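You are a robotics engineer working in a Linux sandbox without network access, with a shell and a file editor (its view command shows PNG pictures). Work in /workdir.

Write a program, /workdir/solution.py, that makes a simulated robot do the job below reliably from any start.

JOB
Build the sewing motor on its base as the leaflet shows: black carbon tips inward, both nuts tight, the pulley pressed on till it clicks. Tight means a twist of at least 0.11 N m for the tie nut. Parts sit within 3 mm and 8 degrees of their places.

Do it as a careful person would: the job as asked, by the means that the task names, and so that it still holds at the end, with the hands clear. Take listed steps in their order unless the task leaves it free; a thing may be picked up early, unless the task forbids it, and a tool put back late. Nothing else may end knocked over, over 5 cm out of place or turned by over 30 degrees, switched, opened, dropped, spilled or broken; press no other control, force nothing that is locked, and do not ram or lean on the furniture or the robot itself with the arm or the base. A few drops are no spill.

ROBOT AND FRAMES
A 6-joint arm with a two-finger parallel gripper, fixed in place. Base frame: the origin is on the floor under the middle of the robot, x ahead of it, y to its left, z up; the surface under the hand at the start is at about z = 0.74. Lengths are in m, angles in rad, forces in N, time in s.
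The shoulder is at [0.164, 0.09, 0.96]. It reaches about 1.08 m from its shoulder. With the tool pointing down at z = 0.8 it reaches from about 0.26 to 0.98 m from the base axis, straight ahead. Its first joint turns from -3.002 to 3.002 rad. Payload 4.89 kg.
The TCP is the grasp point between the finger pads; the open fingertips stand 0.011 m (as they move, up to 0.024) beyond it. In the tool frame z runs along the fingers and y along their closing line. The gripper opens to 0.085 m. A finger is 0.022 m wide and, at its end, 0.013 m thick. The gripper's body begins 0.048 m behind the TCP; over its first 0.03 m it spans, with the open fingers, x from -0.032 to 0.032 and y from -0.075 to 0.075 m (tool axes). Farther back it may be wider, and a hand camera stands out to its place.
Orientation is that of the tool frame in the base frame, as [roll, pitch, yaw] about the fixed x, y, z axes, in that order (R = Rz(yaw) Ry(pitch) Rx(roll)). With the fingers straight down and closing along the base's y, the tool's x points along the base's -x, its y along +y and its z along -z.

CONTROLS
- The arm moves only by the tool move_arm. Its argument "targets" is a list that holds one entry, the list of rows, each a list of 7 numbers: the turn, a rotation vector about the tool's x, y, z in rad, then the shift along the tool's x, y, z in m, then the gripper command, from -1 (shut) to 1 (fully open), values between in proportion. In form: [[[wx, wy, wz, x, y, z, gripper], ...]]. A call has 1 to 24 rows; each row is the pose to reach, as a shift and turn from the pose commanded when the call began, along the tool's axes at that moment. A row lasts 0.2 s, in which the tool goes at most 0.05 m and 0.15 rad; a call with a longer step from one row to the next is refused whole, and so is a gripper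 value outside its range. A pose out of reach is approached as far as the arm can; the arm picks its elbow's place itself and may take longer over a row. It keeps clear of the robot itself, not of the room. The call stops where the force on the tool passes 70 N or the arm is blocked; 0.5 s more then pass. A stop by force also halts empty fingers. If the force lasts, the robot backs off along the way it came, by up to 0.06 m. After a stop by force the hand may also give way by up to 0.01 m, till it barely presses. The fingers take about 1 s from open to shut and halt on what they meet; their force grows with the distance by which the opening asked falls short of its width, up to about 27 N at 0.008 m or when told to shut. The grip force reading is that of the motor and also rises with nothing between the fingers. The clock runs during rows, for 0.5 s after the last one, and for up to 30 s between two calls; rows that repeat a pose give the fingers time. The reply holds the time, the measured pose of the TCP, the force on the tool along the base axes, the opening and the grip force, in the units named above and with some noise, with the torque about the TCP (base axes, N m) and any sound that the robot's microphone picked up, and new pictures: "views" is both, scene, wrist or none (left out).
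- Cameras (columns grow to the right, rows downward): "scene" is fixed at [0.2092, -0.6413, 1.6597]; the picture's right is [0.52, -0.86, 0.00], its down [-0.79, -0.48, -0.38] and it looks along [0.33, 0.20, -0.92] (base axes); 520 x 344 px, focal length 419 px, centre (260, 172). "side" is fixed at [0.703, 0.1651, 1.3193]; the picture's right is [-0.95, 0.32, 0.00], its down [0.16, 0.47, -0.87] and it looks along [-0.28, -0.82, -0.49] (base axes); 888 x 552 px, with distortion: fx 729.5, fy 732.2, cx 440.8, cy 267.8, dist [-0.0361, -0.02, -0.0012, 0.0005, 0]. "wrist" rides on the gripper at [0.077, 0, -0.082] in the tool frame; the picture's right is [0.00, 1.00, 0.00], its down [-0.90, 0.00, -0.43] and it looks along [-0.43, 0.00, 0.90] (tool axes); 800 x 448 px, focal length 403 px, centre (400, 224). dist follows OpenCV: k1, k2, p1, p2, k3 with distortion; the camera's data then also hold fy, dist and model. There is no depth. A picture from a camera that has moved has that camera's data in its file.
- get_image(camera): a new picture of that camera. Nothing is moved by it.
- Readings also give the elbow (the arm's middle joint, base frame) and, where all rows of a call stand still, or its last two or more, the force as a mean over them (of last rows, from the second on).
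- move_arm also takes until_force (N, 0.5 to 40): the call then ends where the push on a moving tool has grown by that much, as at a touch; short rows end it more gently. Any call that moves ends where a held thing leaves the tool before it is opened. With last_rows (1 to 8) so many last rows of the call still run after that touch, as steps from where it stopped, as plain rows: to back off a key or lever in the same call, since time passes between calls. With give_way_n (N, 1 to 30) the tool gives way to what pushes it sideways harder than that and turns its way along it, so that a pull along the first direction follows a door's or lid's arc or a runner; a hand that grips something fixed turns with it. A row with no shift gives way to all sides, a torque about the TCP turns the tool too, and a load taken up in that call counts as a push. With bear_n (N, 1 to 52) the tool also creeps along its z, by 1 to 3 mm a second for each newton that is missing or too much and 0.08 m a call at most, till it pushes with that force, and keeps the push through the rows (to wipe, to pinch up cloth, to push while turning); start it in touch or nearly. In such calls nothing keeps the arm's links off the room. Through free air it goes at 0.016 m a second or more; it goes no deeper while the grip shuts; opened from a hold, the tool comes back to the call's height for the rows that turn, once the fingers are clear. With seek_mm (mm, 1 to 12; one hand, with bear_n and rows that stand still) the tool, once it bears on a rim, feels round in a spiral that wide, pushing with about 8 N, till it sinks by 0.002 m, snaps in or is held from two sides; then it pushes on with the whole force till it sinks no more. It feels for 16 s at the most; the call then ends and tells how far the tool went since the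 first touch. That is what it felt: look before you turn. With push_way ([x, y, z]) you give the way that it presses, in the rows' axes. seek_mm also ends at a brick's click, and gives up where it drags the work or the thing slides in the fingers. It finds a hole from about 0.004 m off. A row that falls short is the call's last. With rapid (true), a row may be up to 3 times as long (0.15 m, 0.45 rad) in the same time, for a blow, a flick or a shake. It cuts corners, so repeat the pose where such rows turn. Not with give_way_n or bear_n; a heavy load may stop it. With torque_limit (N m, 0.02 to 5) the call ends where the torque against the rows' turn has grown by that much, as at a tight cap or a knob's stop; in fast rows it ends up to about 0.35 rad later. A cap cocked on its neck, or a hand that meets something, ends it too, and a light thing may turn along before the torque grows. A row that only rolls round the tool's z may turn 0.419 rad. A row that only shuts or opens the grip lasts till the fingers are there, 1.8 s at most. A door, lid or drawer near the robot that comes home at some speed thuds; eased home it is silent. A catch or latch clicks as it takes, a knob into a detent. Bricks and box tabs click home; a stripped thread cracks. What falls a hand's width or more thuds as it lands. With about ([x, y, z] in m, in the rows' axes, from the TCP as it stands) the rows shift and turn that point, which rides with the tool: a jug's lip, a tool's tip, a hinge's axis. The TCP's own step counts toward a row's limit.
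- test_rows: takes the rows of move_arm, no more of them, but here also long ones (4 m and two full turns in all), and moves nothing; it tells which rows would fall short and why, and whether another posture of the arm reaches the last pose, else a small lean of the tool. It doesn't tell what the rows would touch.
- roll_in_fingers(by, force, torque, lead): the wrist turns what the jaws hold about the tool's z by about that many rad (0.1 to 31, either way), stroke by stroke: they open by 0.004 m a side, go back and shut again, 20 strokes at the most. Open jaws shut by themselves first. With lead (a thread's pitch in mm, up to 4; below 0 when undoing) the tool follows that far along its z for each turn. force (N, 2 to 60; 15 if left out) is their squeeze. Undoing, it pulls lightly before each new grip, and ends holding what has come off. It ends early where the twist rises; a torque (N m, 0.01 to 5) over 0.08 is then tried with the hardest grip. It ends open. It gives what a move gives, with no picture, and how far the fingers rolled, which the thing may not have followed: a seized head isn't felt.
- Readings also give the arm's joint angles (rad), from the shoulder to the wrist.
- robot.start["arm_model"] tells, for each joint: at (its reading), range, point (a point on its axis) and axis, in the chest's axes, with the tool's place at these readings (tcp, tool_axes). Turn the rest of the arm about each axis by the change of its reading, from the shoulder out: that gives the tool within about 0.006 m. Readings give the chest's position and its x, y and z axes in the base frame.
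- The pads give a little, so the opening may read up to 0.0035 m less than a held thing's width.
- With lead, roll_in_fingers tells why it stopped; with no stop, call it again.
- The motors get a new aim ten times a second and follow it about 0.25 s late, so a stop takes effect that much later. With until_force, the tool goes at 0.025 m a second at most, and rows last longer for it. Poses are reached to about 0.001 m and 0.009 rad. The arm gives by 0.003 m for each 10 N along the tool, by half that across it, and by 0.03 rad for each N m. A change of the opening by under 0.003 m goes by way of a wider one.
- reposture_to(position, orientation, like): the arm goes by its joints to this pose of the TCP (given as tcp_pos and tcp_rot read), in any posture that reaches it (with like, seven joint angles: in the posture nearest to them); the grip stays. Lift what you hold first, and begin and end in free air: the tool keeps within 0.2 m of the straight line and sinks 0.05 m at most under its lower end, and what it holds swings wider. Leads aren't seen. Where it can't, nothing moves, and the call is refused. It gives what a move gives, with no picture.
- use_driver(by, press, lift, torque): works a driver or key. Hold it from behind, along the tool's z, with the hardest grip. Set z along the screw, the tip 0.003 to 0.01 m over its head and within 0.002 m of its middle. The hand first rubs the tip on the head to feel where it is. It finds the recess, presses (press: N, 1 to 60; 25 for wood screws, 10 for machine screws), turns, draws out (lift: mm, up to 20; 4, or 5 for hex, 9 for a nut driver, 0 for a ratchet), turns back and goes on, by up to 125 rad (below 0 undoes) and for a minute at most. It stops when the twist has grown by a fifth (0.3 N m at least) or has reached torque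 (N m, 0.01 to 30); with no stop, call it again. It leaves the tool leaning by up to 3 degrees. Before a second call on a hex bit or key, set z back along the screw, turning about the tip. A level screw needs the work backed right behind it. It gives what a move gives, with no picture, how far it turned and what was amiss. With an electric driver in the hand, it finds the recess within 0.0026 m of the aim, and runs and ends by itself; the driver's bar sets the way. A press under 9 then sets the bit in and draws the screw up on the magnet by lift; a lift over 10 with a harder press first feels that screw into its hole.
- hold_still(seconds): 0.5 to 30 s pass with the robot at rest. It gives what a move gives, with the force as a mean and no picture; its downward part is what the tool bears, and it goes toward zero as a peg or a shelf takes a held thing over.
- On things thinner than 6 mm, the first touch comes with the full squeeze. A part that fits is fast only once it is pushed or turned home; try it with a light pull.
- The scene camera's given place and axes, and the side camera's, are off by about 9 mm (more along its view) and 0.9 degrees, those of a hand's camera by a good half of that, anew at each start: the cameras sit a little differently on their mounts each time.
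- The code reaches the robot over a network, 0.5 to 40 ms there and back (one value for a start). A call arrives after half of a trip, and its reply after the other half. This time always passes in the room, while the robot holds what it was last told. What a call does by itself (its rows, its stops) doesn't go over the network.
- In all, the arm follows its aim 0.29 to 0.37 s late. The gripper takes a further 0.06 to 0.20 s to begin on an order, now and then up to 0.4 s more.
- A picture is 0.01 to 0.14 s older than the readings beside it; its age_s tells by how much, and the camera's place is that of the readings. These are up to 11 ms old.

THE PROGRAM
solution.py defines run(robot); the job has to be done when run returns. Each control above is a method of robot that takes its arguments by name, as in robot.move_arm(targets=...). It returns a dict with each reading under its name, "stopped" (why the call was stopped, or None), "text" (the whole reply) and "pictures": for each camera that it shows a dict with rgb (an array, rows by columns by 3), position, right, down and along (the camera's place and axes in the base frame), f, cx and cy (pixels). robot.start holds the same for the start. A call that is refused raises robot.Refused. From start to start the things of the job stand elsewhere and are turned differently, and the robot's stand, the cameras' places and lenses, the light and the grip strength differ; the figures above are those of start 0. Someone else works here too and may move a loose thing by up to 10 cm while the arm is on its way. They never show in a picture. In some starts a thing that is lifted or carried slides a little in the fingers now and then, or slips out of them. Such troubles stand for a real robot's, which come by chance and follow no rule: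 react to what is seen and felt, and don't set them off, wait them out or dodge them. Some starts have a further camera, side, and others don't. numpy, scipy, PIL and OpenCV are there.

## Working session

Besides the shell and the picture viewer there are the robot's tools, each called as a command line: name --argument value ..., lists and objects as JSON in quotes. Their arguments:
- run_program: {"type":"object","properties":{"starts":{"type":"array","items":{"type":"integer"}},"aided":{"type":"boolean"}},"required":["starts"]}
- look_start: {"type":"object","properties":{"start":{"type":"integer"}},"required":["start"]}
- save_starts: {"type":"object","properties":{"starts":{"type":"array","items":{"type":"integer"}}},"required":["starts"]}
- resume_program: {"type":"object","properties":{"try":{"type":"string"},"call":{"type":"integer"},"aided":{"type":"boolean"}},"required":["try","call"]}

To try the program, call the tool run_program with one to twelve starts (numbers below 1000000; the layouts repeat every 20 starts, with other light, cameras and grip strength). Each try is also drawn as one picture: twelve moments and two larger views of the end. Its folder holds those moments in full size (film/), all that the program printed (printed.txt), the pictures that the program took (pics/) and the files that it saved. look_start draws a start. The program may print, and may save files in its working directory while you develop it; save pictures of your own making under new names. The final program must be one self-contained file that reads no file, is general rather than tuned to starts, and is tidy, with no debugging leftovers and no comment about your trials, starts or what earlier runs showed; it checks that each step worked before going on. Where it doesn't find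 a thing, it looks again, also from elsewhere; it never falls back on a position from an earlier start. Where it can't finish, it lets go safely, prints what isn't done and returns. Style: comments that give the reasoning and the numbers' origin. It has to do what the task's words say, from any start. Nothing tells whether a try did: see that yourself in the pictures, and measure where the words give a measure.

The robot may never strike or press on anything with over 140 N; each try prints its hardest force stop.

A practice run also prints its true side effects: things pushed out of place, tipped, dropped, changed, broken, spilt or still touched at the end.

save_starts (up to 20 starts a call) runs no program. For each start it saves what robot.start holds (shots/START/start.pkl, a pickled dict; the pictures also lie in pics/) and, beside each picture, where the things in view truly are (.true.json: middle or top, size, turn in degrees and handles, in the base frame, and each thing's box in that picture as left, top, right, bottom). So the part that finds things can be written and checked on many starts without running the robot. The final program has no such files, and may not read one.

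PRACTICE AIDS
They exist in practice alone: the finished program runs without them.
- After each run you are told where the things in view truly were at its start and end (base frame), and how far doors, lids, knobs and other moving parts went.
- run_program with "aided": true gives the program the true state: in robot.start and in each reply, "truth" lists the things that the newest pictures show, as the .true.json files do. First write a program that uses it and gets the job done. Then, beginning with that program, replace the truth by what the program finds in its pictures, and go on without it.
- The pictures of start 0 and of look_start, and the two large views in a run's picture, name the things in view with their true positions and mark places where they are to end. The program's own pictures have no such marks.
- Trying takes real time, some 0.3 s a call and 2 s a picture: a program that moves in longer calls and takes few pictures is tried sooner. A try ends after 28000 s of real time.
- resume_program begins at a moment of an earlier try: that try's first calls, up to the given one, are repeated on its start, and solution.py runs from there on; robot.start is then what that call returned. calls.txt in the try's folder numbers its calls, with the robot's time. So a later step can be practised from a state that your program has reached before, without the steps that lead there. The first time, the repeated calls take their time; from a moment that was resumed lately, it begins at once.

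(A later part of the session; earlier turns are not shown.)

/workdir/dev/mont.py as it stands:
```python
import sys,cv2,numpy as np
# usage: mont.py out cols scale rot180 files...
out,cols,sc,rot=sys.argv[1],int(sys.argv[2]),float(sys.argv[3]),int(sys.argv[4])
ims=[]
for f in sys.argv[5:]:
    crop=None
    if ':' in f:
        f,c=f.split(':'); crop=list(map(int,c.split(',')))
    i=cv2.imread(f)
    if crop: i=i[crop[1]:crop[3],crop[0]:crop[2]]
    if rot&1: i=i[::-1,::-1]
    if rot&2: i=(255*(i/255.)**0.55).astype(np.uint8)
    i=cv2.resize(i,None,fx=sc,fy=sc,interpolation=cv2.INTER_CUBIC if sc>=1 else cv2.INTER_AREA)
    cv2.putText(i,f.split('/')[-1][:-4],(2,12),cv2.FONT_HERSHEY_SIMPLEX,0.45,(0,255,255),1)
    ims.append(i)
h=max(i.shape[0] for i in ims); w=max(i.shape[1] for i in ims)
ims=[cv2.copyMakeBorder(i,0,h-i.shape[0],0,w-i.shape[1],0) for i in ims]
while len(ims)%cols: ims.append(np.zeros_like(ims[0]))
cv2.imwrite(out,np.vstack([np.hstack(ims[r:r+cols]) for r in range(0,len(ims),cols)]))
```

run_program --starts '[1,3,5,8,9,13,17,18]' --aided true

```text
start 1: the program ran to its end; ended at 65 s after 55 calls; force stops 0; side effects: none; picture: runs/006_start1/film.png
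truly, at the start (base frame, m): motor base middle [0.625, -0.426, 0.798], turned -155.0 degrees; carbon brush middle [0.45, -0.463, 0.758], turned -134.0 degrees; carbon brush middle [0.417, -0.498, 0.758], turned -134.0 degrees; field ring middle [0.553, -0.583, 0.761], turned 46.0 degrees; armature middle [0.491, -0.648, 0.799], turned 46.0 degrees; motor fan middle [0.493, -0.525, 0.752], turned 46.0 degrees; motor shell middle [0.432, -0.709, 0.78], turned -134.0 degrees; end cover middle [0.43, -0.596, 0.756], turned 46.0 degrees; tie nut middle [0.364, -0.553, 0.754], turned 46.0 degrees; tie nut middle [0.322, -0.597, 0.754], turned 46.0 degrees; belt pulley middle [0.364, -0.658, 0.754], turned 46.0 degrees; motor parts tray middle [0.442, -0.594, 0.754], turned -134.0 degrees
truly, at the end (base frame, m): motor base middle [0.625, -0.426, 0.798], turned -155.0 degrees; carbon brush middle [0.45, -0.463, 0.758], turned -134.0 degrees; carbon brush middle [0.417, -0.498, 0.758], turned -134.0 degrees; field ring middle [0.553, -0.583, 0.761], turned 46.0 degrees; armature middle [0.491, -0.648, 0.799], turned 46.0 degrees; motor fan middle [0.493, -0.525, 0.752], turned 46.0 degrees; motor shell middle [0.432, -0.709, 0.78], turned -134.0 degrees; end cover middle [0.43, -0.596, 0.756], turned 46.0 degrees; tie nut middle [0.364, -0.553, 0.754], turned 46.0 degrees; tie nut middle [0.322, -0.597, 0.754], turned 46.0 degrees; belt pulley middle [0.364, -0.658, 0.754], turned 46.0 degrees; motor parts tray middle [0.442, -0.594, 0.754], turned -134.0 degrees; leaflet middle [0.702, -0.729, 0.873], turned -136.0 degrees; yellow t-shirt middle [0.994, -0.359, 0.777]

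start 3: the program ran to its end; ended at 67 s after 55 calls; force stops 0; side effects: none; picture: runs/006_start3/film.png
truly, at the start (base frame, m): motor base middle [0.605, -0.425, 0.798], turned -127.0 degrees; carbon brush middle [0.446, -0.459, 0.758], turned -141.0 degrees; carbon brush middle [0.409, -0.489, 0.758], turned -141.0 degrees; field ring middle [0.532, -0.591, 0.761], turned 39.0 degrees; armature middle [0.462, -0.647, 0.799], turned 39.0 degrees; motor fan middle [0.48, -0.526, 0.752], turned 39.0 degrees; motor shell middle [0.396, -0.701, 0.78], turned -141.0 degrees; end cover middle [0.408, -0.588, 0.756], turned 39.0 degrees; tie nut middle [0.348, -0.537, 0.754], turned 39.0 degrees; tie nut middle [0.302, -0.575, 0.754], turned 39.0 degrees; belt pulley middle [0.335, -0.641, 0.754], turned 39.0 degrees; motor parts tray middle [0.421, -0.588, 0.754], turned -141.0 degrees
truly, at the end (base frame, m): motor base middle [0.605, -0.425, 0.798], turned -127.0 degrees; carbon brush middle [0.446, -0.459, 0.758], turned -141.0 degrees; carbon brush middle [0.409, -0.489, 0.758], turned -141.0 degrees; field ring middle [0.532, -0.591, 0.761], turned 39.0 degrees; armature middle [0.462, -0.647, 0.799], turned 39.0 degrees; motor fan middle [0.48, -0.526, 0.752], turned 39.0 degrees; motor shell middle [0.396, -0.701, 0.78], turned -141.0 degrees; end cover middle [0.408, -0.588, 0.756], turned 39.0 degrees; tie nut middle [0.348, -0.537, 0.754], turned 39.0 degrees; tie nut middle [0.302, -0.575, 0.754], turned 39.0 degrees; belt pulley middle [0.335, -0.641, 0.754], turned 39.0 degrees; leaflet middle [0.741, -0.673, 0.873], turned -144.0 degrees; motor parts tray middle [0.421, -0.588, 0.754], turned -141.0 degrees;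 yellow t-shirt middle [0.994, -0.359, 0.777]

start 5: the program ran to its end; ended at 64 s after 55 calls; force stops 0; side effects: none; picture: runs/006_start5/film.png
truly, at the start (base frame, m): motor base middle [0.593, -0.369, 0.798], turned -152.0 degrees; carbon brush middle [0.442, -0.456, 0.758], turned -136.0 degrees; carbon brush middle [0.408, -0.489, 0.758], turned -136.0 degrees; field ring middle [0.54, -0.579, 0.761], turned 44.0 degrees; armature middle [0.476, -0.642, 0.799], turned 44.0 degrees; motor fan middle [0.482, -0.519, 0.752], turned 44.0 degrees; motor shell middle [0.414, -0.701, 0.78], turned -136.0 degrees; end cover middle [0.416, -0.588, 0.756], turned 44.0 degrees; tie nut middle [0.352, -0.543, 0.754], turned 44.0 degrees; tie nut middle [0.309, -0.584, 0.754], turned 44.0 degrees; belt pulley middle [0.349, -0.647, 0.754], turned 44.0 degrees
truly, at the end (base frame, m): motor base middle [0.593, -0.369, 0.798], turned -152.0 degrees; carbon brush middle [0.442, -0.456, 0.758], turned -136.0 degrees; carbon brush middle [0.408, -0.489, 0.758], turned -136.0 degrees; field ring middle [0.54, -0.579, 0.761], turned 44.0 degrees; armature middle [0.476, -0.642, 0.799], turned 44.0 degrees; motor fan middle [0.482, -0.519, 0.752], turned 44.0 degrees; motor shell middle [0.414, -0.701, 0.78], turned -136.0 degrees; end cover middle [0.416, -0.588, 0.756], turned 44.0 degrees; tie nut middle [0.352, -0.543, 0.754], turned 44.0 degrees; tie nut middle [0.309, -0.584, 0.754], turned 44.0 degrees; belt pulley middle [0.349, -0.647, 0.754], turned 44.0 degrees; motor parts tray middle [0.429, -0.587, 0.754], turned -136.0 degrees; leaflet middle [0.796, -0.632, 0.873], turned -127.0 degrees; yellow t-shirt middle [0.994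, -0.359, 0.777]

start 8: the program ran to its end; ended at 65 s after 55 calls; force stops 0; side effects: none; picture: runs/006_start8/film.png
truly, at the start (base frame, m): motor base middle [0.578, -0.381, 0.798], turned -170.0 degrees; carbon brush middle [0.445, -0.46, 0.758], turned -135.0 degrees; carbon brush middle [0.412, -0.494, 0.758], turned -135.0 degrees; field ring middle [0.546, -0.581, 0.761], turned 45.0 degrees; armature middle [0.482, -0.645, 0.799], turned 45.0 degrees; motor fan middle [0.486, -0.522, 0.752], turned 45.0 degrees; motor shell middle [0.422, -0.705, 0.78], turned -135.0 degrees; end cover middle [0.422, -0.592, 0.756], turned 45.0 degrees; tie nut middle [0.357, -0.548, 0.754], turned 45.0 degrees; tie nut middle [0.315, -0.59, 0.754], turned 45.0 degrees; belt pulley middle [0.356, -0.653, 0.754], turned 45.0 degrees; motor parts tray middle [0.435, -0.59, 0.754], turned -135.0 degrees
truly, at the end (base frame, m): motor base middle [0.578, -0.381, 0.798], turned -170.0 degrees; carbon brush middle [0.445, -0.46, 0.758], turned -135.0 degrees; carbon brush middle [0.412, -0.494, 0.758], turned -135.0 degrees; field ring middle [0.546, -0.581, 0.761], turned 45.0 degrees; armature middle [0.482, -0.645, 0.799], turned 45.0 degrees; motor fan middle [0.486, -0.522, 0.752], turned 45.0 degrees; motor shell middle [0.422, -0.705, 0.78], turned -135.0 degrees; end cover middle [0.422, -0.592, 0.756], turned 45.0 degrees; tie nut middle [0.357, -0.548, 0.754], turned 45.0 degrees; tie nut middle [0.315, -0.59, 0.754], turned 45.0 degrees; belt pulley middle [0.356, -0.653, 0.754], turned 45.0 degrees; motor parts tray middle [0.435, -0.59, 0.754], turned -135.0 degrees; leaflet middle [0.772, -0.67, 0.873], turned -140.0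 degrees

start 9: the program ran to its end; ended at 62 s after 55 calls; force stops 0; side effects: none; picture: runs/006_start9/film.png
truly, at the start (base frame, m): motor base middle [0.617, -0.416, 0.798], turned -151.0 degrees; carbon brush middle [0.445, -0.46, 0.758], turned -135.0 degrees; carbon brush middle [0.411, -0.494, 0.758], turned -135.0 degrees; field ring middle [0.546, -0.581, 0.761], turned 45.0 degrees; armature middle [0.482, -0.645, 0.799], turned 45.0 degrees; motor fan middle [0.486, -0.522, 0.752], turned 45.0 degrees; motor shell middle [0.422, -0.705, 0.78], turned -135.0 degrees; end cover middle [0.422, -0.592, 0.756], turned 45.0 degrees; tie nut middle [0.357, -0.548, 0.754], turned 45.0 degrees; tie nut middle [0.315, -0.591, 0.754], turned 45.0 degrees; belt pulley middle [0.356, -0.653, 0.754], turned 45.0 degrees
truly, at the end (base frame, m): motor base middle [0.617, -0.416, 0.798], turned -151.0 degrees; carbon brush middle [0.445, -0.46, 0.758], turned -135.0 degrees; carbon brush middle [0.411, -0.494, 0.758], turned -135.0 degrees; field ring middle [0.546, -0.581, 0.761], turned 45.0 degrees; armature middle [0.482, -0.645, 0.799], turned 45.0 degrees; motor fan middle [0.486, -0.522, 0.752], turned 45.0 degrees; motor shell middle [0.422, -0.705, 0.78], turned -135.0 degrees; end cover middle [0.422, -0.592, 0.756], turned 45.0 degrees; tie nut middle [0.357, -0.548, 0.754], turned 45.0 degrees; tie nut middle [0.315, -0.591, 0.754], turned 45.0 degrees; belt pulley middle [0.356, -0.653, 0.754], turned 45.0 degrees; motor parts tray middle [0.435, -0.591, 0.754], turned -135.0 degrees; leaflet middle [0.694, -0.711, 0.873], turned -134.0 degrees; yellow t-shirt middle [0.994, -0.359, 0.777]

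start 13: the program ran to its end; ended at 66 s after 55 calls; force stops 0; side effects: none; picture: runs/006_start13/film.png
truly, at the start (base frame, m): motor base middle [0.624, -0.428, 0.798], turned -129.0 degrees; carbon brush middle [0.445, -0.46, 0.758], turned -135.0 degrees; carbon brush middle [0.412, -0.494, 0.758], turned -135.0 degrees; field ring middle [0.546, -0.581, 0.761], turned 45.0 degrees; armature middle [0.482, -0.645, 0.799], turned 45.0 degrees; motor fan middle [0.486, -0.522, 0.752], turned 45.0 degrees; motor shell middle [0.422, -0.705, 0.78], turned -135.0 degrees; end cover middle [0.422, -0.592, 0.756], turned 45.0 degrees; tie nut middle [0.357, -0.548, 0.754], turned 45.0 degrees; tie nut middle [0.315, -0.59, 0.754], turned 45.0 degrees; belt pulley middle [0.356, -0.653, 0.754], turned 45.0 degrees
truly, at the end (base frame, m): motor base middle [0.624, -0.428, 0.798], turned -129.0 degrees; carbon brush middle [0.445, -0.46, 0.758], turned -135.0 degrees; carbon brush middle [0.412, -0.494, 0.758], turned -135.0 degrees; field ring middle [0.546, -0.581, 0.761], turned 45.0 degrees; armature middle [0.482, -0.645, 0.799], turned 45.0 degrees; motor fan middle [0.486, -0.522, 0.752], turned 45.0 degrees; motor shell middle [0.422, -0.705, 0.78], turned -135.0 degrees; end cover middle [0.422, -0.592, 0.756], turned 45.0 degrees; tie nut middle [0.357, -0.548, 0.754], turned 45.0 degrees; tie nut middle [0.315, -0.59, 0.754], turned 45.0 degrees; belt pulley middle [0.356, -0.653, 0.754], turned 45.0 degrees; leaflet middle [0.705, -0.699, 0.873], turned -129.0 degrees; motor parts tray middle [0.435, -0.59, 0.754], turned -135.0 degrees; yellow t-shirt middle [0.994, -0.359, 0.777]

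start 17: the program ran to its end; ended at 63 s after 55 calls; force stops 0; side effects: none; picture: runs/006_start17/film.png
truly, at the start (base frame, m): motor base middle [0.628, -0.412, 0.798], turned -105.0 degrees; carbon brush middle [0.445, -0.462, 0.758], turned -135.0 degrees; carbon brush middle [0.411, -0.495, 0.758], turned -135.0 degrees; field ring middle [0.546, -0.583, 0.761], turned 45.0 degrees; armature middle [0.482, -0.647, 0.799], turned 45.0 degrees; motor fan middle [0.486, -0.524, 0.752], turned 45.0 degrees; motor shell middle [0.422, -0.707, 0.78], turned -135.0 degrees; end cover middle [0.422, -0.594, 0.756], turned 45.0 degrees; tie nut middle [0.357, -0.55, 0.754], turned 45.0 degrees; tie nut middle [0.314, -0.592, 0.754], turned 45.0 degrees; belt pulley middle [0.355, -0.654, 0.754], turned 45.0 degrees
truly, at the end (base frame, m): motor base middle [0.628, -0.412, 0.798], turned -105.0 degrees; carbon brush middle [0.445, -0.462, 0.758], turned -135.0 degrees; carbon brush middle [0.411, -0.495, 0.758], turned -135.0 degrees; field ring middle [0.546, -0.583, 0.761], turned 45.0 degrees; armature middle [0.482, -0.647, 0.799], turned 45.0 degrees; motor fan middle [0.486, -0.524, 0.752], turned 45.0 degrees; motor shell middle [0.422, -0.707, 0.78], turned -135.0 degrees; end cover middle [0.422, -0.594, 0.756], turned 45.0 degrees; tie nut middle [0.357, -0.55, 0.754], turned 45.0 degrees; tie nut middle [0.314, -0.592, 0.754], turned 45.0 degrees; belt pulley middle [0.355, -0.654, 0.754], turned 45.0 degrees; motor parts tray middle [0.435, -0.592, 0.754], turned -135.0 degrees; leaflet middle [0.721, -0.72, 0.873], turned -148.0 degrees; yellow t-shirt middle [0.994, -0.359, 0.777]

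start 18: the program ran to its end; ended at 68 s after 55 calls; force stops 0; side effects: none; picture: runs/006_start18/film.png
truly, at the start (base frame, m): motor base middle [0.61, -0.434, 0.798], turned -147.0 degrees; carbon brush middle [0.458, -0.474, 0.758], turned -138.0 degrees; carbon brush middle [0.422, -0.506, 0.758], turned -138.0 degrees; field ring middle [0.551, -0.601, 0.761], turned 42.0 degrees; armature middle [0.484, -0.661, 0.799], turned 42.0 degrees; motor fan middle [0.495, -0.538, 0.752], turned 42.0 degrees; motor shell middle [0.42, -0.717, 0.78], turned -138.0 degrees; end cover middle [0.427, -0.604, 0.756], turned 42.0 degrees; tie nut middle [0.365, -0.557, 0.754], turned 42.0 degrees; tie nut middle [0.32, -0.597, 0.754], turned 42.0 degrees; belt pulley middle [0.357, -0.661, 0.754], turned 42.0 degrees
truly, at the end (base frame, m): motor base middle [0.61, -0.434, 0.798], turned -147.0 degrees; carbon brush middle [0.458, -0.474, 0.758], turned -138.0 degrees; carbon brush middle [0.422, -0.506, 0.758], turned -138.0 degrees; field ring middle [0.551, -0.601, 0.761], turned 42.0 degrees; armature middle [0.484, -0.661, 0.799], turned 42.0 degrees; motor fan middle [0.495, -0.538, 0.752], turned 42.0 degrees; motor shell middle [0.42, -0.717, 0.78], turned -138.0 degrees; end cover middle [0.427, -0.604, 0.756], turned 42.0 degrees; tie nut middle [0.365, -0.557, 0.754], turned 42.0 degrees; tie nut middle [0.32, -0.597, 0.754], turned 42.0 degrees; belt pulley middle [0.357, -0.661, 0.754], turned 42.0 degrees; leaflet middle [0.757, -0.66, 0.873], turned -133.0 degrees; motor parts tray middle [0.44, -0.604, 0.754], turned -138.0 degrees; yellow t-shirt middle [0.994, -0.359, 0.777]
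```

```bash
cd /workdir; ls runs; python3 dev/mont.py v/a.png 2 1 1 runs/0{06,07,08,09,10,11,12,13}*/ov.png
```

```text
002_start0
003_start0
004_start0
005_start0
006_start1
006_start13
006_start17
006_start18
006_start3
006_start5
006_start8
006_start9[ WARN:0@0.094] global loadsave.cpp:275 findDecoder imread_('runs/007*/ov.png'): can't open/read file: check file path/integrity
Traceback (most recent call last):
  File "/workdir/dev/mont.py", line 11, in <module>
    if rot&1: i=i[::-1,::-1]
                ~^^^^^^^^^^^
TypeError: 'NoneType' object is not subscriptable
```

View /workdir/v/a.png

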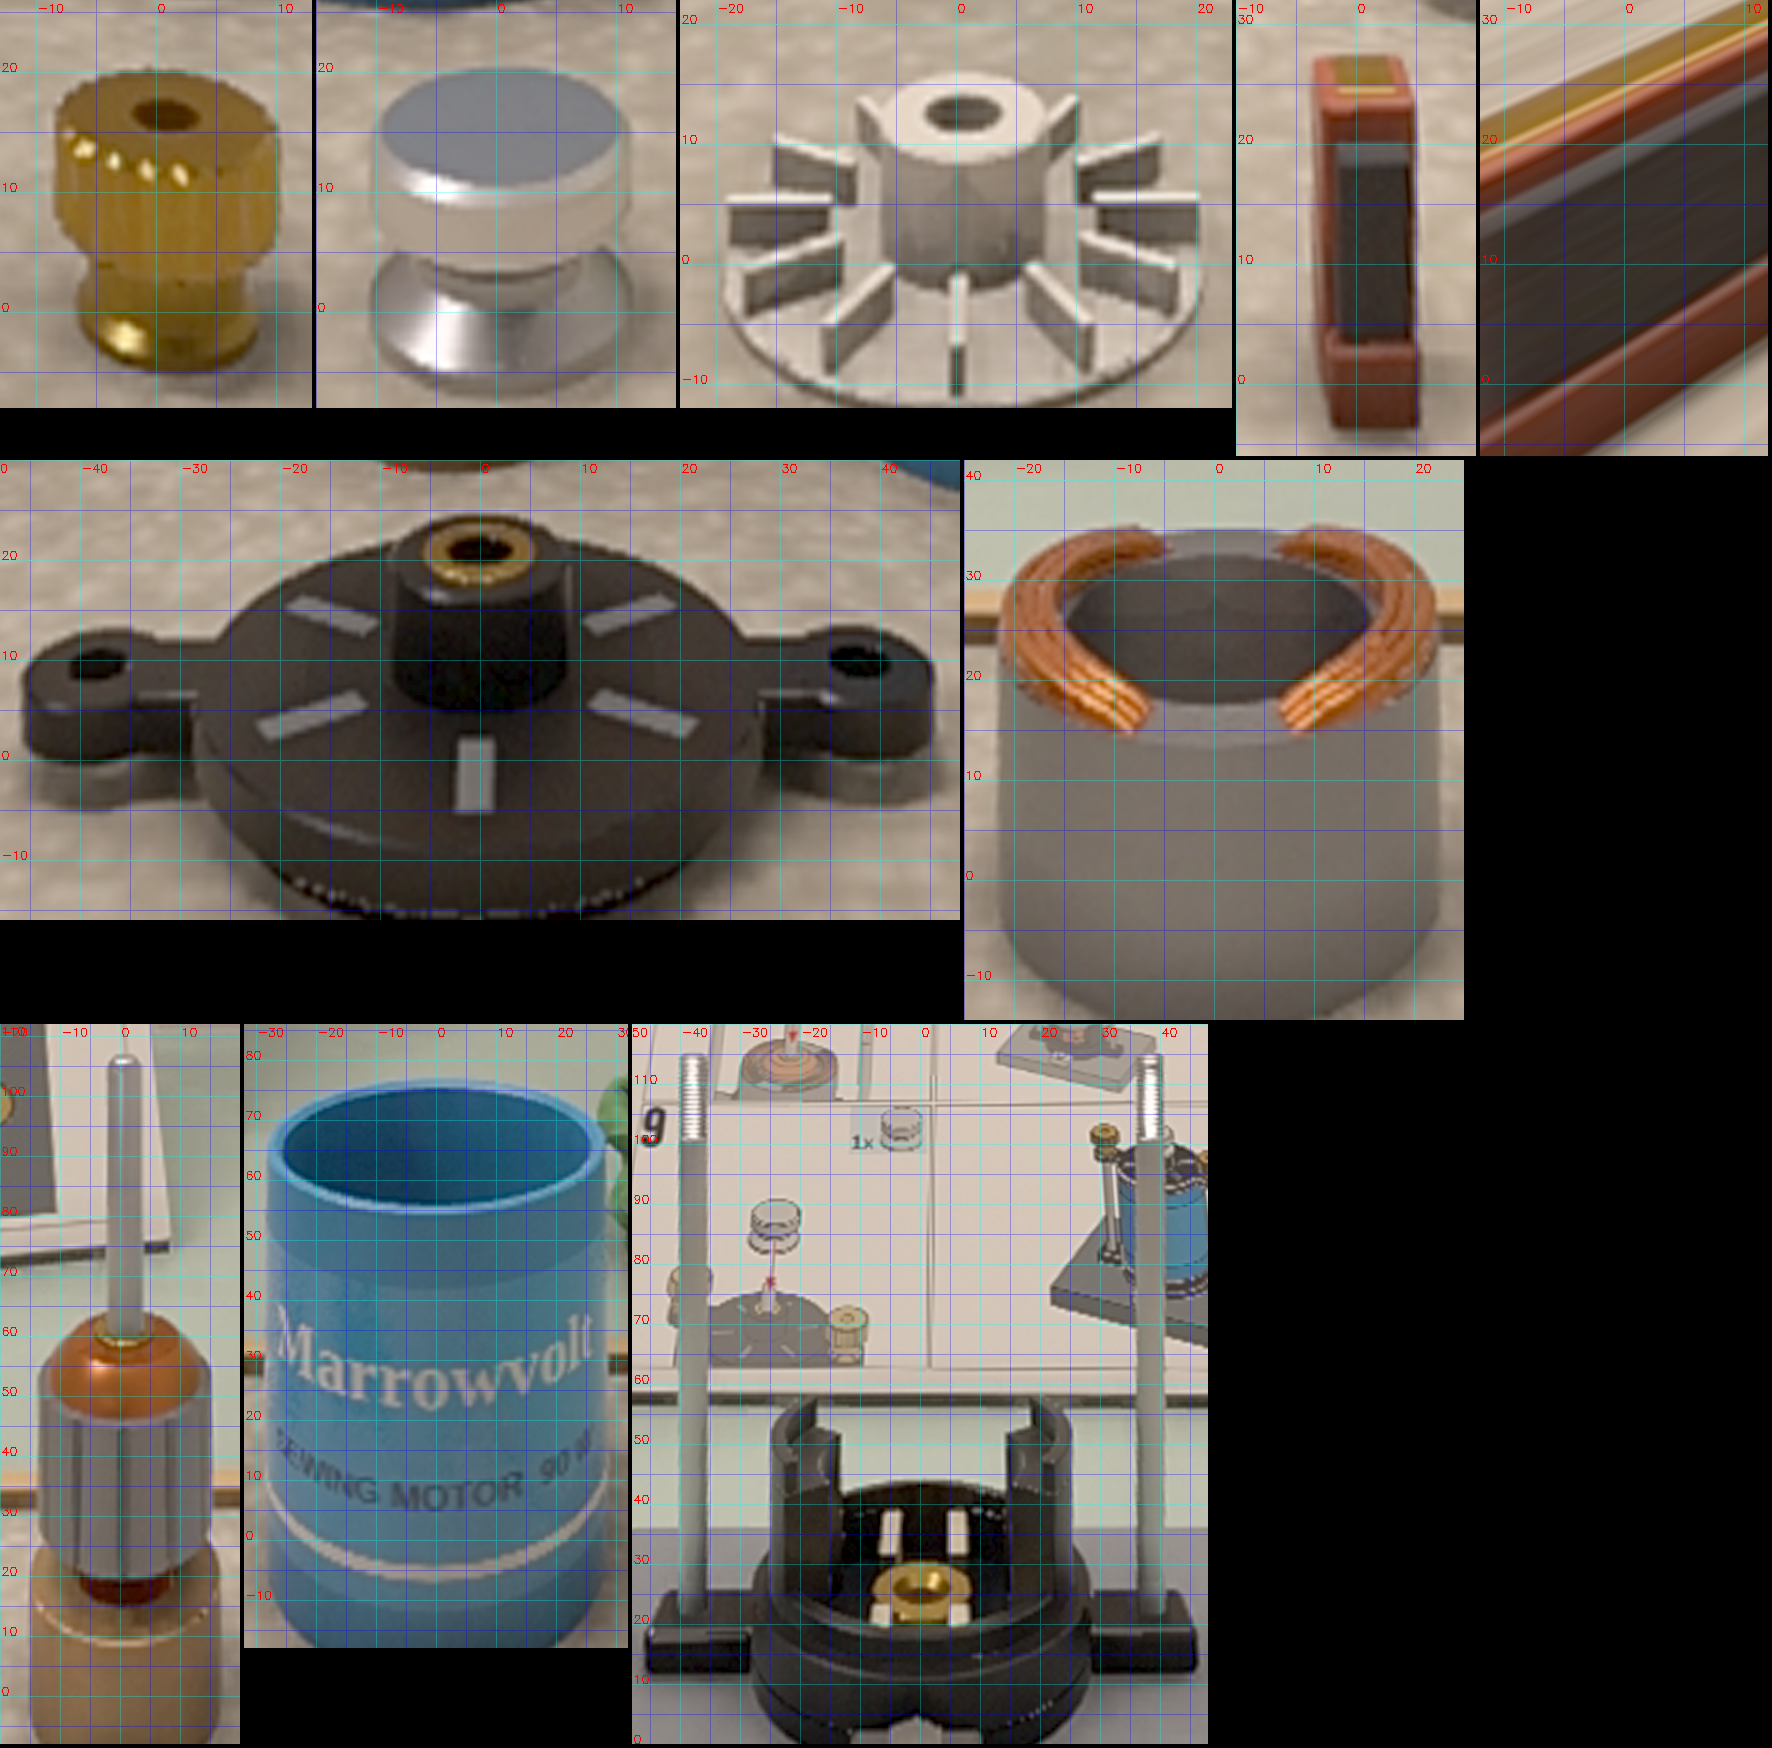

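```bash
cd /workdir; python3 dev/mont.py v/a.png 2 1 1 runs/006_start{1,5,13,17}/{ov,c0}.png
```

```text
(no output)
```

View /workdir/v/a.png

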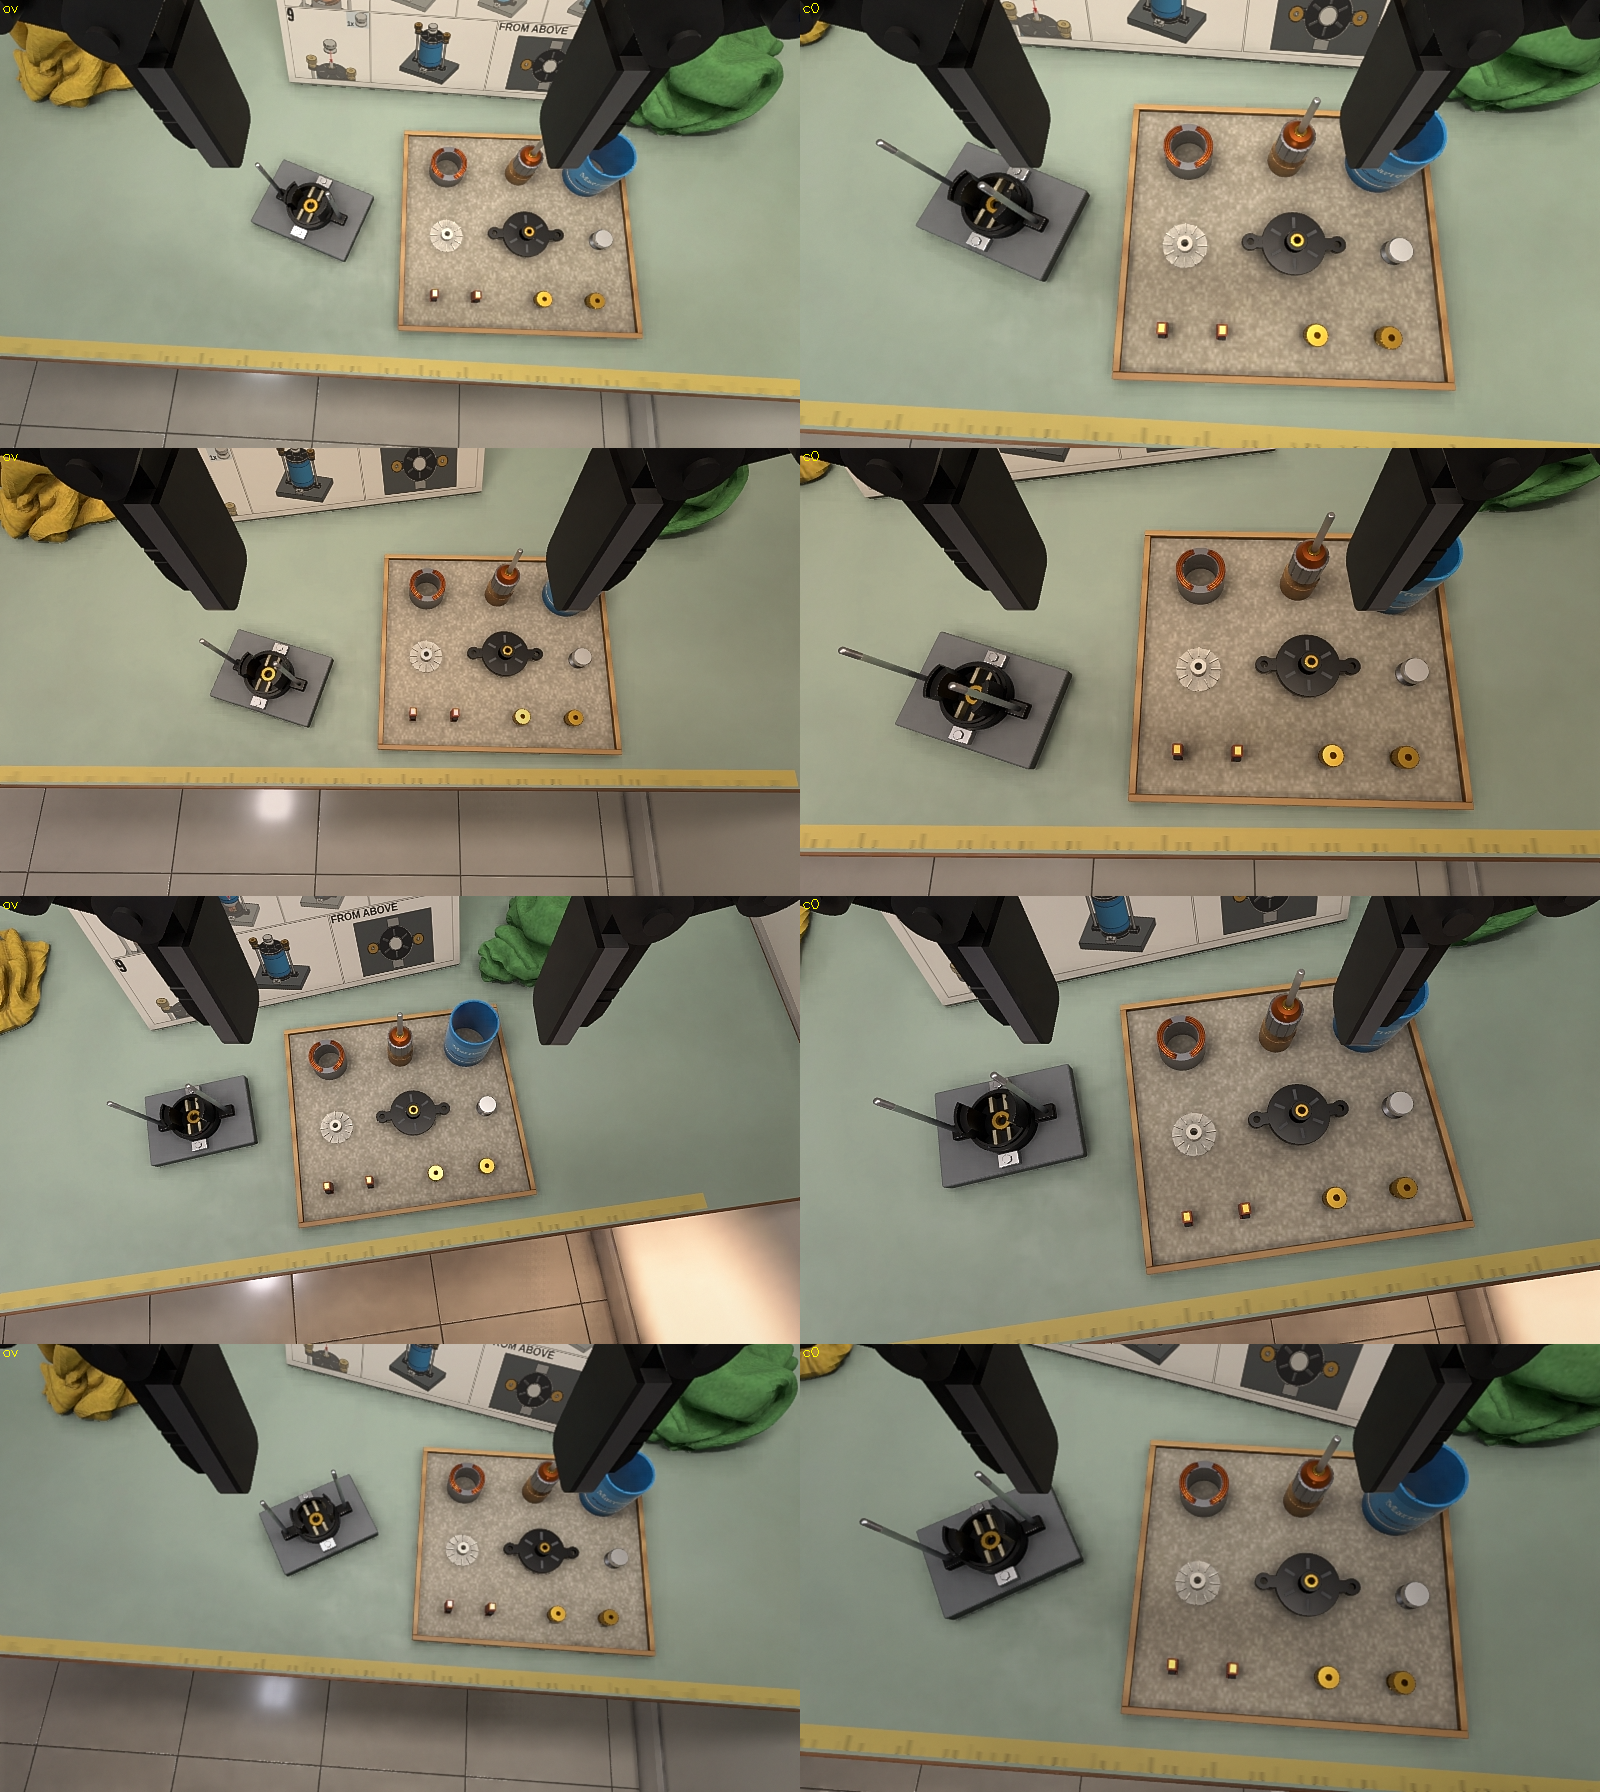

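```bash
cd /workdir; mkdir -p dev/src; cat > dev/src/10_geometry.py <<'EOF'
import itertools

import cv2
import numpy as np
from scipy.ndimage import maximum_filter
from scipy.optimize import least_squares
from scipy.spatial.transform import Rotation

BENCH_Z = 740.0  # the bench top, as the task gives it
FELT = 5.5       # the tray's felt lies this far above the bench
QUARTER = np.pi / 2


# ---------------------------------------------------------------- frames

def frame(xyz=(0, 0, 0), turn=(0, 0, 0)):
    """A 4 x 4 pose from a shift and a rotation vector."""
    pose = np.eye(4)
    pose[:3, :3] = Rotation.from_rotvec(turn).as_matrix()
    pose[:3, 3] = xyz
    return pose


def upright(xyz, yaw=0.0):
    return frame(xyz, (0, 0, yaw))


def inverse(pose):
    return np.linalg.inv(pose)


def carry(pose, points):
    return points @ pose[:3, :3].T + pose[:3, 3]


def shifted(pose, by):
    return frame(by) @ pose


def turn_of(pose):
    return Rotation.from_matrix(pose[:3, :3]).as_rotvec()


def yaw_of(pose):
    return np.arctan2(pose[1, 0], pose[0, 0])


def lean_of(pose):
    return np.arccos(np.clip(pose[2, 2], -1, 1))


def wrapped(angle, period=2 * np.pi):
    return (angle + period / 2) % period - period / 2


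def gap(a, b):
    """The level distance between two poses."""
    return np.linalg.norm(a[:2, 3] - b[:2, 3])


def hand_down(xyz, heading, swing=0.0):
    """Fingers down with the camera looking along the heading; swing tips the fingers that way."""
    return upright(xyz, heading) @ frame(turn=(0, np.pi - swing, 0))


def heading_of(hand):
    return np.arctan2(-hand[0, 1], hand[1, 1])


def tip_reach(opening):
    """How far the fingertips stand beyond the TCP. They swing on 57 mm links, from the
    task's 11 mm when open to its 24 mm when shut."""
    return 24.25 - 57.15 + np.sqrt(57.15 ** 2 - (opening / 2 - 5.9) ** 2)


EOF
cat > dev/src/20_camera.py <<'EOF'
# ---------------------------------------------------------------- the hand camera

class View:
    """A picture with its camera's pose, corrected for the error of the mount."""

    def __init__(self, picture, hand, opening, mount):
        self.rgb = np.asarray(picture["rgb"], np.uint8)
        self.f = np.array([picture["f"], picture.get("fy", picture["f"])], float)
        self.centre = np.array([picture["cx"], picture["cy"]], float) - 0.5
        if picture.get("dist") is not None:
            lens = np.array([[self.f[0], 0, self.centre[0]], [0, self.f[1], self.centre[1]], [0, 0, 1]])
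            self.rgb = cv2.undistort(self.rgb, lens, np.asarray(picture["dist"], float))
        axes = np.column_stack([picture["right"], picture["down"], picture["along"]])
        self.given = frame(1000 * np.asarray(picture["position"]), Rotation.from_matrix(axes).as_rotvec())
        self.pose = self.given @ mount
        self.hand, self.opening = hand, opening
        # The root evens out contrast, so that edges on the black parts count too.
        self.tone = cv2.GaussianBlur((self.rgb.astype(np.float32) / 255) ** 0.7, (0, 0), 0.6)

    @property
    def eye(self):
        return self.pose[:3, 3]

    def project(self, points):
        local = (points - self.eye) @ self.pose[:3, :3]
        return local[..., :2] / np.maximum(local[..., 2:], 1.0) * self.f + self.centre

    def holds(self, pixels, margin=3):
        size = np.array(self.rgb.shape[1::-1])
        return np.all((pixels > margin) & (pixels < size - 1 - margin), axis=-1)

    def hidden_by_hand(self, points):
        """Whether the line of sight to each point runs through a finger or its links."""
        eye = carry(inverse(self.hand), self.eye)
        ray = carry(inverse(self.hand), points) - eye
        tip, half = tip_reach(self.opening), self.opening / 2
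        # A finger is 22 mm wide and 13 thick; the wider links begin 33 mm behind its tip.
        blocks = [((-11.5, half + 0.3, -60), (11.5, half + 15, tip + 0.5)),
                  ((-20, half + 2, -90), (20, 76, tip - 33)),
                  ((-33, -1, -120), (33, 76, -48))]
        hidden = np.zeros(points.shape[:-1], bool)
        for (low, high), side in itertools.product(blocks, ((1, 1, 1), (1, -1, 1))):
            ends = np.stack([(np.multiply(corner, side) - eye) / (ray + 1e-9) for corner in (low, high)])
            enter, leave = ends.min(0).max(-1), ends.max(0).min(-1)
            hidden |= (enter < leave) & (enter < 1) & (leave > 0)
        return hidden

    def rays(self, pixels, pose):
        way = np.column_stack([(pixels - self.centre) / self.f, np.ones(len(pixels))]) @ pose[:3, :3].T
        return way / np.linalg.norm(way, axis=1, keepdims=True)


def sample(image, pixels):
    """Bilinear samples at a two-dimensional array of pixels."""
    pixels = pixels.astype(np.float32)
    return cv2.remap(image, pixels[..., 0], pixels[..., 1], cv2.INTER_LINEAR, borderMode=cv2.BORDER_REPLICATE)


def calibrate(views):
    """The error of the camera's mount, from pictures taken with the hand turned and tipped.

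    The two rays to a speck that shows in two pictures meet only if the mount is right.
    Returns the correction and its largest standard error in mm."""
    sift = cv2.SIFT_create(2500, contrastThreshold=0.008)
    specks = []
    for view in views:
        keys, marks = sift.detectAndCompute(cv2.cvtColor(view.rgb, cv2.COLOR_RGB2GRAY), None)
        # SIFT doubles the picture first, which puts its points a quarter pixel too far on.
        specks.append((np.array([key.pt for key in keys]) - 0.25, marks))

    def miss(pair, mount):
        one, two, at_one, at_two = pair
        a, b = one.given @ mount, two.given @ mount
        ray_a, ray_b, apart = one.rays(at_one, a), two.rays(at_two, b), b[:3, 3] - a[:3, 3]
        normal = np.cross(ray_a, ray_b)
        area = np.sum(normal ** 2, axis=1)
        far_a = np.sum(np.cross(apart, ray_b) * normal, axis=1) / area
        far_b = np.sum(np.cross(apart, ray_a) * normal, axis=1) / area
        pixels = normal @ apart / np.sqrt(area) / np.hypot(far_a, far_b) * one.f[0]
        return pixels, a[2, 3] + ray_a[:, 2] * far_a

    pairs = []
    for i, j in itertools.combinations(range(len(views)), 2):
        if min(len(specks[i][0]), len(specks[j][0])) < 20:
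            continue
        matches = [m for m, second in cv2.BFMatcher().knnMatch(specks[i][1], specks[j][1], k=2)
                   if m.distance < 0.72 * second.distance]
        if len(matches) < 20:
            continue
        at_i, at_j = specks[i][0][[m.queryIdx for m in matches]], specks[j][0][[m.trainIdx for m in matches]]
        pixels, height = miss((views[i], views[j], at_i, at_j), np.eye(4))
        # The fingers ride with the camera and the floor is far off: keep what lies on the bench.
        keep = np.flatnonzero((np.abs(pixels) < 25) & (np.abs(height - BENCH_Z) < 70))[:300]
        if len(keep) >= 20:
            pairs.append((views[i], views[j], at_i[keep], at_j[keep]))
    if len(pairs) < 4:
        return np.eye(4), np.inf

    def misses(x):
        return np.concatenate([miss(pair, frame(x[:3], x[3:] / 200))[0] for pair in pairs])

    rough = least_squares(misses, np.zeros(6), loss="soft_l1", f_scale=1.0)
    fine = least_squares(misses, rough.x, loss="cauchy", f_scale=0.3)
    spread = 1.5 * np.median(np.abs(fine.fun)) * np.sqrt(np.diag(np.linalg.pinv(fine.jac.T @ fine.jac)))
    return frame(fine.x[:3], fine.x[3:] / 200), spread.max()


EOF
cat > dev/load.py <<'EOF'
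import glob,pickle,sys,time,json,os
for f in sorted(glob.glob('/workdir/dev/src/[1-4]*.py')): exec(compile(open(f).read(),f,'exec'))
np.set_printoptions(precision=2,suppress=True,linewidth=170)
def handof(r):
    return frame(1000*np.array(r['tcp_pos']),Rotation.from_euler('xyz',r['tcp_rot']).as_rotvec())
def load(f,mount=np.eye(4)):
    d=pickle.load(open(f,'rb')); r=d['reading']; v=View(d,handof(r),r['grip_width']*1000,mount); v.name=f; return v
def mount_of(run):
    return np.load(run+'/mount.npy')
EOF
cat > dev/t_cal.py <<'EOF'
exec(open('dev/load.py').read())
for run in sorted(glob.glob('runs/006*')):
    V=[load(f'{run}/c{i}.pkl') for i in range(6)]
    t=time.time(); M,s=calibrate(V); t=time.time()-t
    V2=V+[load(f'{run}/{n}.pkl') for n in 'ov brush nut pulley cover fan ring arm shell b0 b1 b2'.split()]
    M2,s2=calibrate(V2); np.save(run+'/mount.npy',M2)
    # error of a point near the fingertips
    P=np.array([0,45,125.]); 
    print(run,M[:3,3],turn_of(M)*1000,round(s,3),round(t,1),'| diff',(M[:3,3]-M2[:3,3]),(turn_of(M)-turn_of(M2))*1000,'at tips',carry(M,P)-carry(M2,P))
V=[load(f) for f in sorted(glob.glob('runs/003_start0/*[0-9].pkl')) if '/g' not in f]
M,s=calibrate(V); print(M[:3,3],turn_of(M)*1000); np.save('runs/003_start0/mount.npy',M)
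EOF
python3 dev/t_cal.py
```

```text
runs/006_start1 [-0.37  5.76  1.33] [-4.73 -9.5  -2.2 ] 0.071 3.1 | diff [-0.22  0.17  0.49] [ 0.78  0.61 -1.58] at tips [-0.08  0.07  0.52]
runs/006_start13 [-2.05 -0.02 -5.7 ] [ 3.37  5.51 -4.66] 0.07 2.8 | diff [0.29 0.16 0.47] [ 0.15 -0.94  0.98] at tips [0.13 0.14 0.48]
runs/006_start17 [1.2  1.55 1.79] [-1.52  1.57  2.86] 0.093 2.6 | diff [-0.49  0.22 -1.22] [ 0.62  1.67 -0.89] at tips [-0.24  0.14 -1.19]
runs/006_start18 [-7.86  2.7  -1.76] [-2.   -7.49  9.47] 0.074 2.9 | diff [-0.26  0.33  1.1 ] [1.16 0.84 0.34] at tips [-0.17  0.18  1.15]
runs/006_start3 [ 3.21 -1.74 -1.17] [-0.59  1.82  7.68] 0.056 2.8 | diff [-0.22  0.03  0.84] [0.2  0.58 1.81] at tips [-0.23  0.01  0.84]
runs/006_start5 [-2.61  4.66  4.56] [-3.95  9.2  -4.24] 0.068 2.7 | diff [-0.43 -0.06 -0.41] [ 0.17  1.47 -2.16] at tips [-0.15 -0.08 -0.41]
runs/006_start8 [0.52 0.56 1.69] [0.48 7.52 1.87] 0.051 3.2 | diff [-0.26  0.07  0.46] [ 0.38  0.68 -1.65] at tips [-0.1   0.02  0.48]
runs/006_start9 [-1.41  1.87  4.35] [-3.8   0.03 -6.81] 0.066 2.5 | diff [0.45 0.01 1.07] [ 0.12 -1.94 -0.34] at tips [ 0.22 -0.    1.07]
[-5.77 -4.01 -5.37] [ 0.89  2.8  -4.26]
```

```bash
cd /workdir; cat > dev/t_cal2.py <<'EOF'
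exec(open('dev/load.py').read())
def pairs_of(views):
    sift = cv2.SIFT_create(2500, contrastThreshold=0.008); S=[]
    for v in views:
        k,m=sift.detectAndCompute(cv2.cvtColor(v.rgb, cv2.COLOR_RGB2GRAY), None); S.append((np.array([p.pt for p in k])-0.25,m))
    P=[]
    for i,j in itertools.combinations(range(len(views)),2):
        M=[m for m,s in cv2.BFMatcher().knnMatch(S[i][1],S[j][1],k=2) if m.distance<0.72*s.distance]
        if len(M)<20: continue
        a,b=S[i][0][[m.queryIdx for m in M]],S[j][0][[m.trainIdx for m in M]]
        px,h=miss(views[i],views[j],a,b,views[i].pose,views[j].pose)
        k=np.flatnonzero((abs(px)<2)&(abs(h-745.5)<2))[:200]
        if len(k)>=20: P.append((i,j,a[k],b[k]))
    return P
def miss(one,two,at_one,at_two,a,b):
    ray_a, ray_b, apart = one.rays(at_one, a), two.rays(at_two, b), b[:3, 3] - a[:3, 3]
    normal = np.cross(ray_a, ray_b); area = np.sum(normal ** 2, axis=1)
    far_a = np.sum(np.cross(apart, ray_b) * normal, axis=1) / area
    far_b = np.sum(np.cross(apart, ray_a) * normal, axis=1) / area
    return normal @ apart / np.sqrt(area) / np.hypot(far_a, far_b) * one.f[0], a[2, 3] + ray_a[:, 2] * far_a
for run in ['runs/006_start17','runs/006_start9']:
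    N='ov c0 c1 c2 c3 c4 c5 brush nut pulley cover fan ring arm shell'.split()
    V=[load(f'{run}/{n}.pkl',mount_of(run)) for n in N]
    P=pairs_of(V)
    def res(x):
        M=frame(x[:3],x[3:6]/1000); D=x[7:].reshape(-1,6)
        T=[v.pose@M@frame(d[:3],d[3:]/1000) for v,d in zip(V,D)]
        out=[]
        for i,j,a,b in P:
            r=V[i].rays(a,T[i]); X=T[i][:3,3]+r*((745.5+x[6]-T[i][2,3])/r[:,2])[:,None]
            V[j].pose,keep=T[j],V[j].pose; e=(V[j].project(X)-b).ravel(); V[j].pose=keep
            out.append(np.sign(e)*np.sqrt(np.log1p((e/0.3)**2)))
        return np.concatenate(out+[D.ravel()/0.5])
    s=least_squares(res,np.zeros(7+6*len(V))+1e-3,max_nfev=12)
    print(run,s.x[:7])
    for n,d,v in zip(N,s.x[7:].reshape(-1,6),V):
        h=inverse(v.hand)@v.given
        print(n.ljust(7),d,' given in tool',h[:3,3],pickle.load(open(v.name,'rb'))['age_s'])
EOF
python3 dev/t_cal2.py
```

```text
runs/006_start17 [ 0.07 -0.19  0.04 -0.16 -0.31  0.07 -0.17]
ov      [ 0.33 -0.08  0.34  0.14 -0.86  0.07]  given in tool [ 76.33  -0.32 -80.89] 0.049
c0      [-0.1  -0.08  0.04 -0.36 -0.25 -0.24]  given in tool [ 76.79  -0.01 -81.1 ] 0.031
c1      [ 0.12  0.12 -0.01 -0.13  0.24  0.04]  given in tool [ 76.85  -0.56 -80.95] 0.021
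c2      [ 0.    0.04  0.11 -0.01  0.35  0.27]  given in tool [ 77.29  -0.64 -80.96] 0.039
c3      [-0.16 -0.    0.02  0.08 -0.24 -0.45]  given in tool [ 76.47  -0.09 -80.68] 0.019
c4      [-0.08  0.09 -0.15 -0.79 -0.41 -0.68]  given in tool [ 76.81   0.76 -80.91] 0.043
c5      [ 0.1   0.03 -0.14 -0.62  0.02 -0.06]  given in tool [ 76.21   0.11 -80.99] 0.037
brush   [ 0.21  0.03 -0.08  0.04  0.46  0.39]  given in tool [ 77.13  -0.49 -80.76] 0.032
nut     [-0.11 -0.    0.03  0.13 -0.42 -0.08]  given in tool [ 76.56  -0.15 -80.92] 0.042
pulley  [-0.01 -0.06  0.15  0.02 -0.44 -0.37]  given in tool [ 76.47  -0.3  -80.97] 0.018
cover   [-0.13  0.    0.1   0.53  0.58 -0.01]  given in tool [ 77.15  -0.2  -80.9 ] 0.035
fan     [-0.11  0.04  0.01  0.1   0.16  0.39]  given in tool [ 76.79  -0.13 -80.9 ] 0.05
ring    [ 0.06 -0.03 -0.09  0.26  0.33  0.27]  given in tool [ 77.    -0.34 -81.  ] 0.037
arm     [-0.03 -0.04 -0.08  0.25  0.33  0.3 ]  given in tool [ 77.31  -0.2  -80.75] 0.04
shell   [-0.1  -0.08 -0.25  0.35  0.15  0.16]  given in tool [ 76.72  -0.05 -80.6 ] 0.038
runs/006_start9 [ 0.21  0.02  0.11 -0.37 -0.16 -0.09 -0.18]
ov      [ 0.52 -0.15  0.01  0.52  0.15  0.08]  given in tool [ 77.06  -0.56 -80.74] 0.127
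c0      [ 0.02 -0.04  0.03  0.57  0.56 -0.03]  given in tool [ 77.    -0.22 -80.65] 0.13
c1      [-0.21  0.13  0.02 -0.31 -0.12 -0.45]  given in tool [ 77.18   0.22 -80.8 ] 0.113
c2      [-0.14 -0.02 -0.16 -0.77 -0.17  0.29]  given in tool [ 77.55   0.39 -81.04] 0.129
c3      [ 0.13 -0.    0.15  0.55  0.4   0.78]  given in tool [ 77.2   -0.07 -80.94] 0.102
c4      [-0.05  0.02  0.11  1.55 -0.52  0.04]  given in tool [ 76.92  -0.05 -80.63] 0.117
c5      [-0.28 -0.05  0.14  1.75 -0.11 -0.02]  given in tool [ 76.38  -0.03 -81.15] 0.1
brush   [-0.01 -0.02 -0.05 -0.73 -0.51 -0.27]  given in tool [ 77.17   0.39 -80.74] 0.115
nut     [-0.15  0.13 -0.02  0.65  0.91  0.62]  given in tool [ 77.12  -0.73 -80.73] 0.131
pulley  [-0.04  0.08  0.08  0.97  0.61  0.6 ]  given in tool [ 77.41  -0.38 -80.76] 0.116
cover   [ 0.17 -0.19 -0.13 -1.09 -0.22 -0.16]  given in tool [ 77.08   0.19 -80.7 ] 0.115
fan     [-0.04  0.14  0.23 -0.68  0.11 -0.13]  given in tool [ 77.5    0.47 -80.8 ] 0.127
ring    [ 0.22 -0.12 -0.18 -0.98 -0.39 -0.36]  given in tool [ 77.07  -0.03 -80.7 ] 0.11
arm     [-0.07 -0.07 -0.08 -0.92 -0.51 -0.5 ]  given in tool [ 77.5    0.24 -80.7 ] 0.126
shell   [-0.04  0.15 -0.15 -1.08 -0.19 -0.48]  given in tool [ 77.29   0.4  -80.5 ] 0.132
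```

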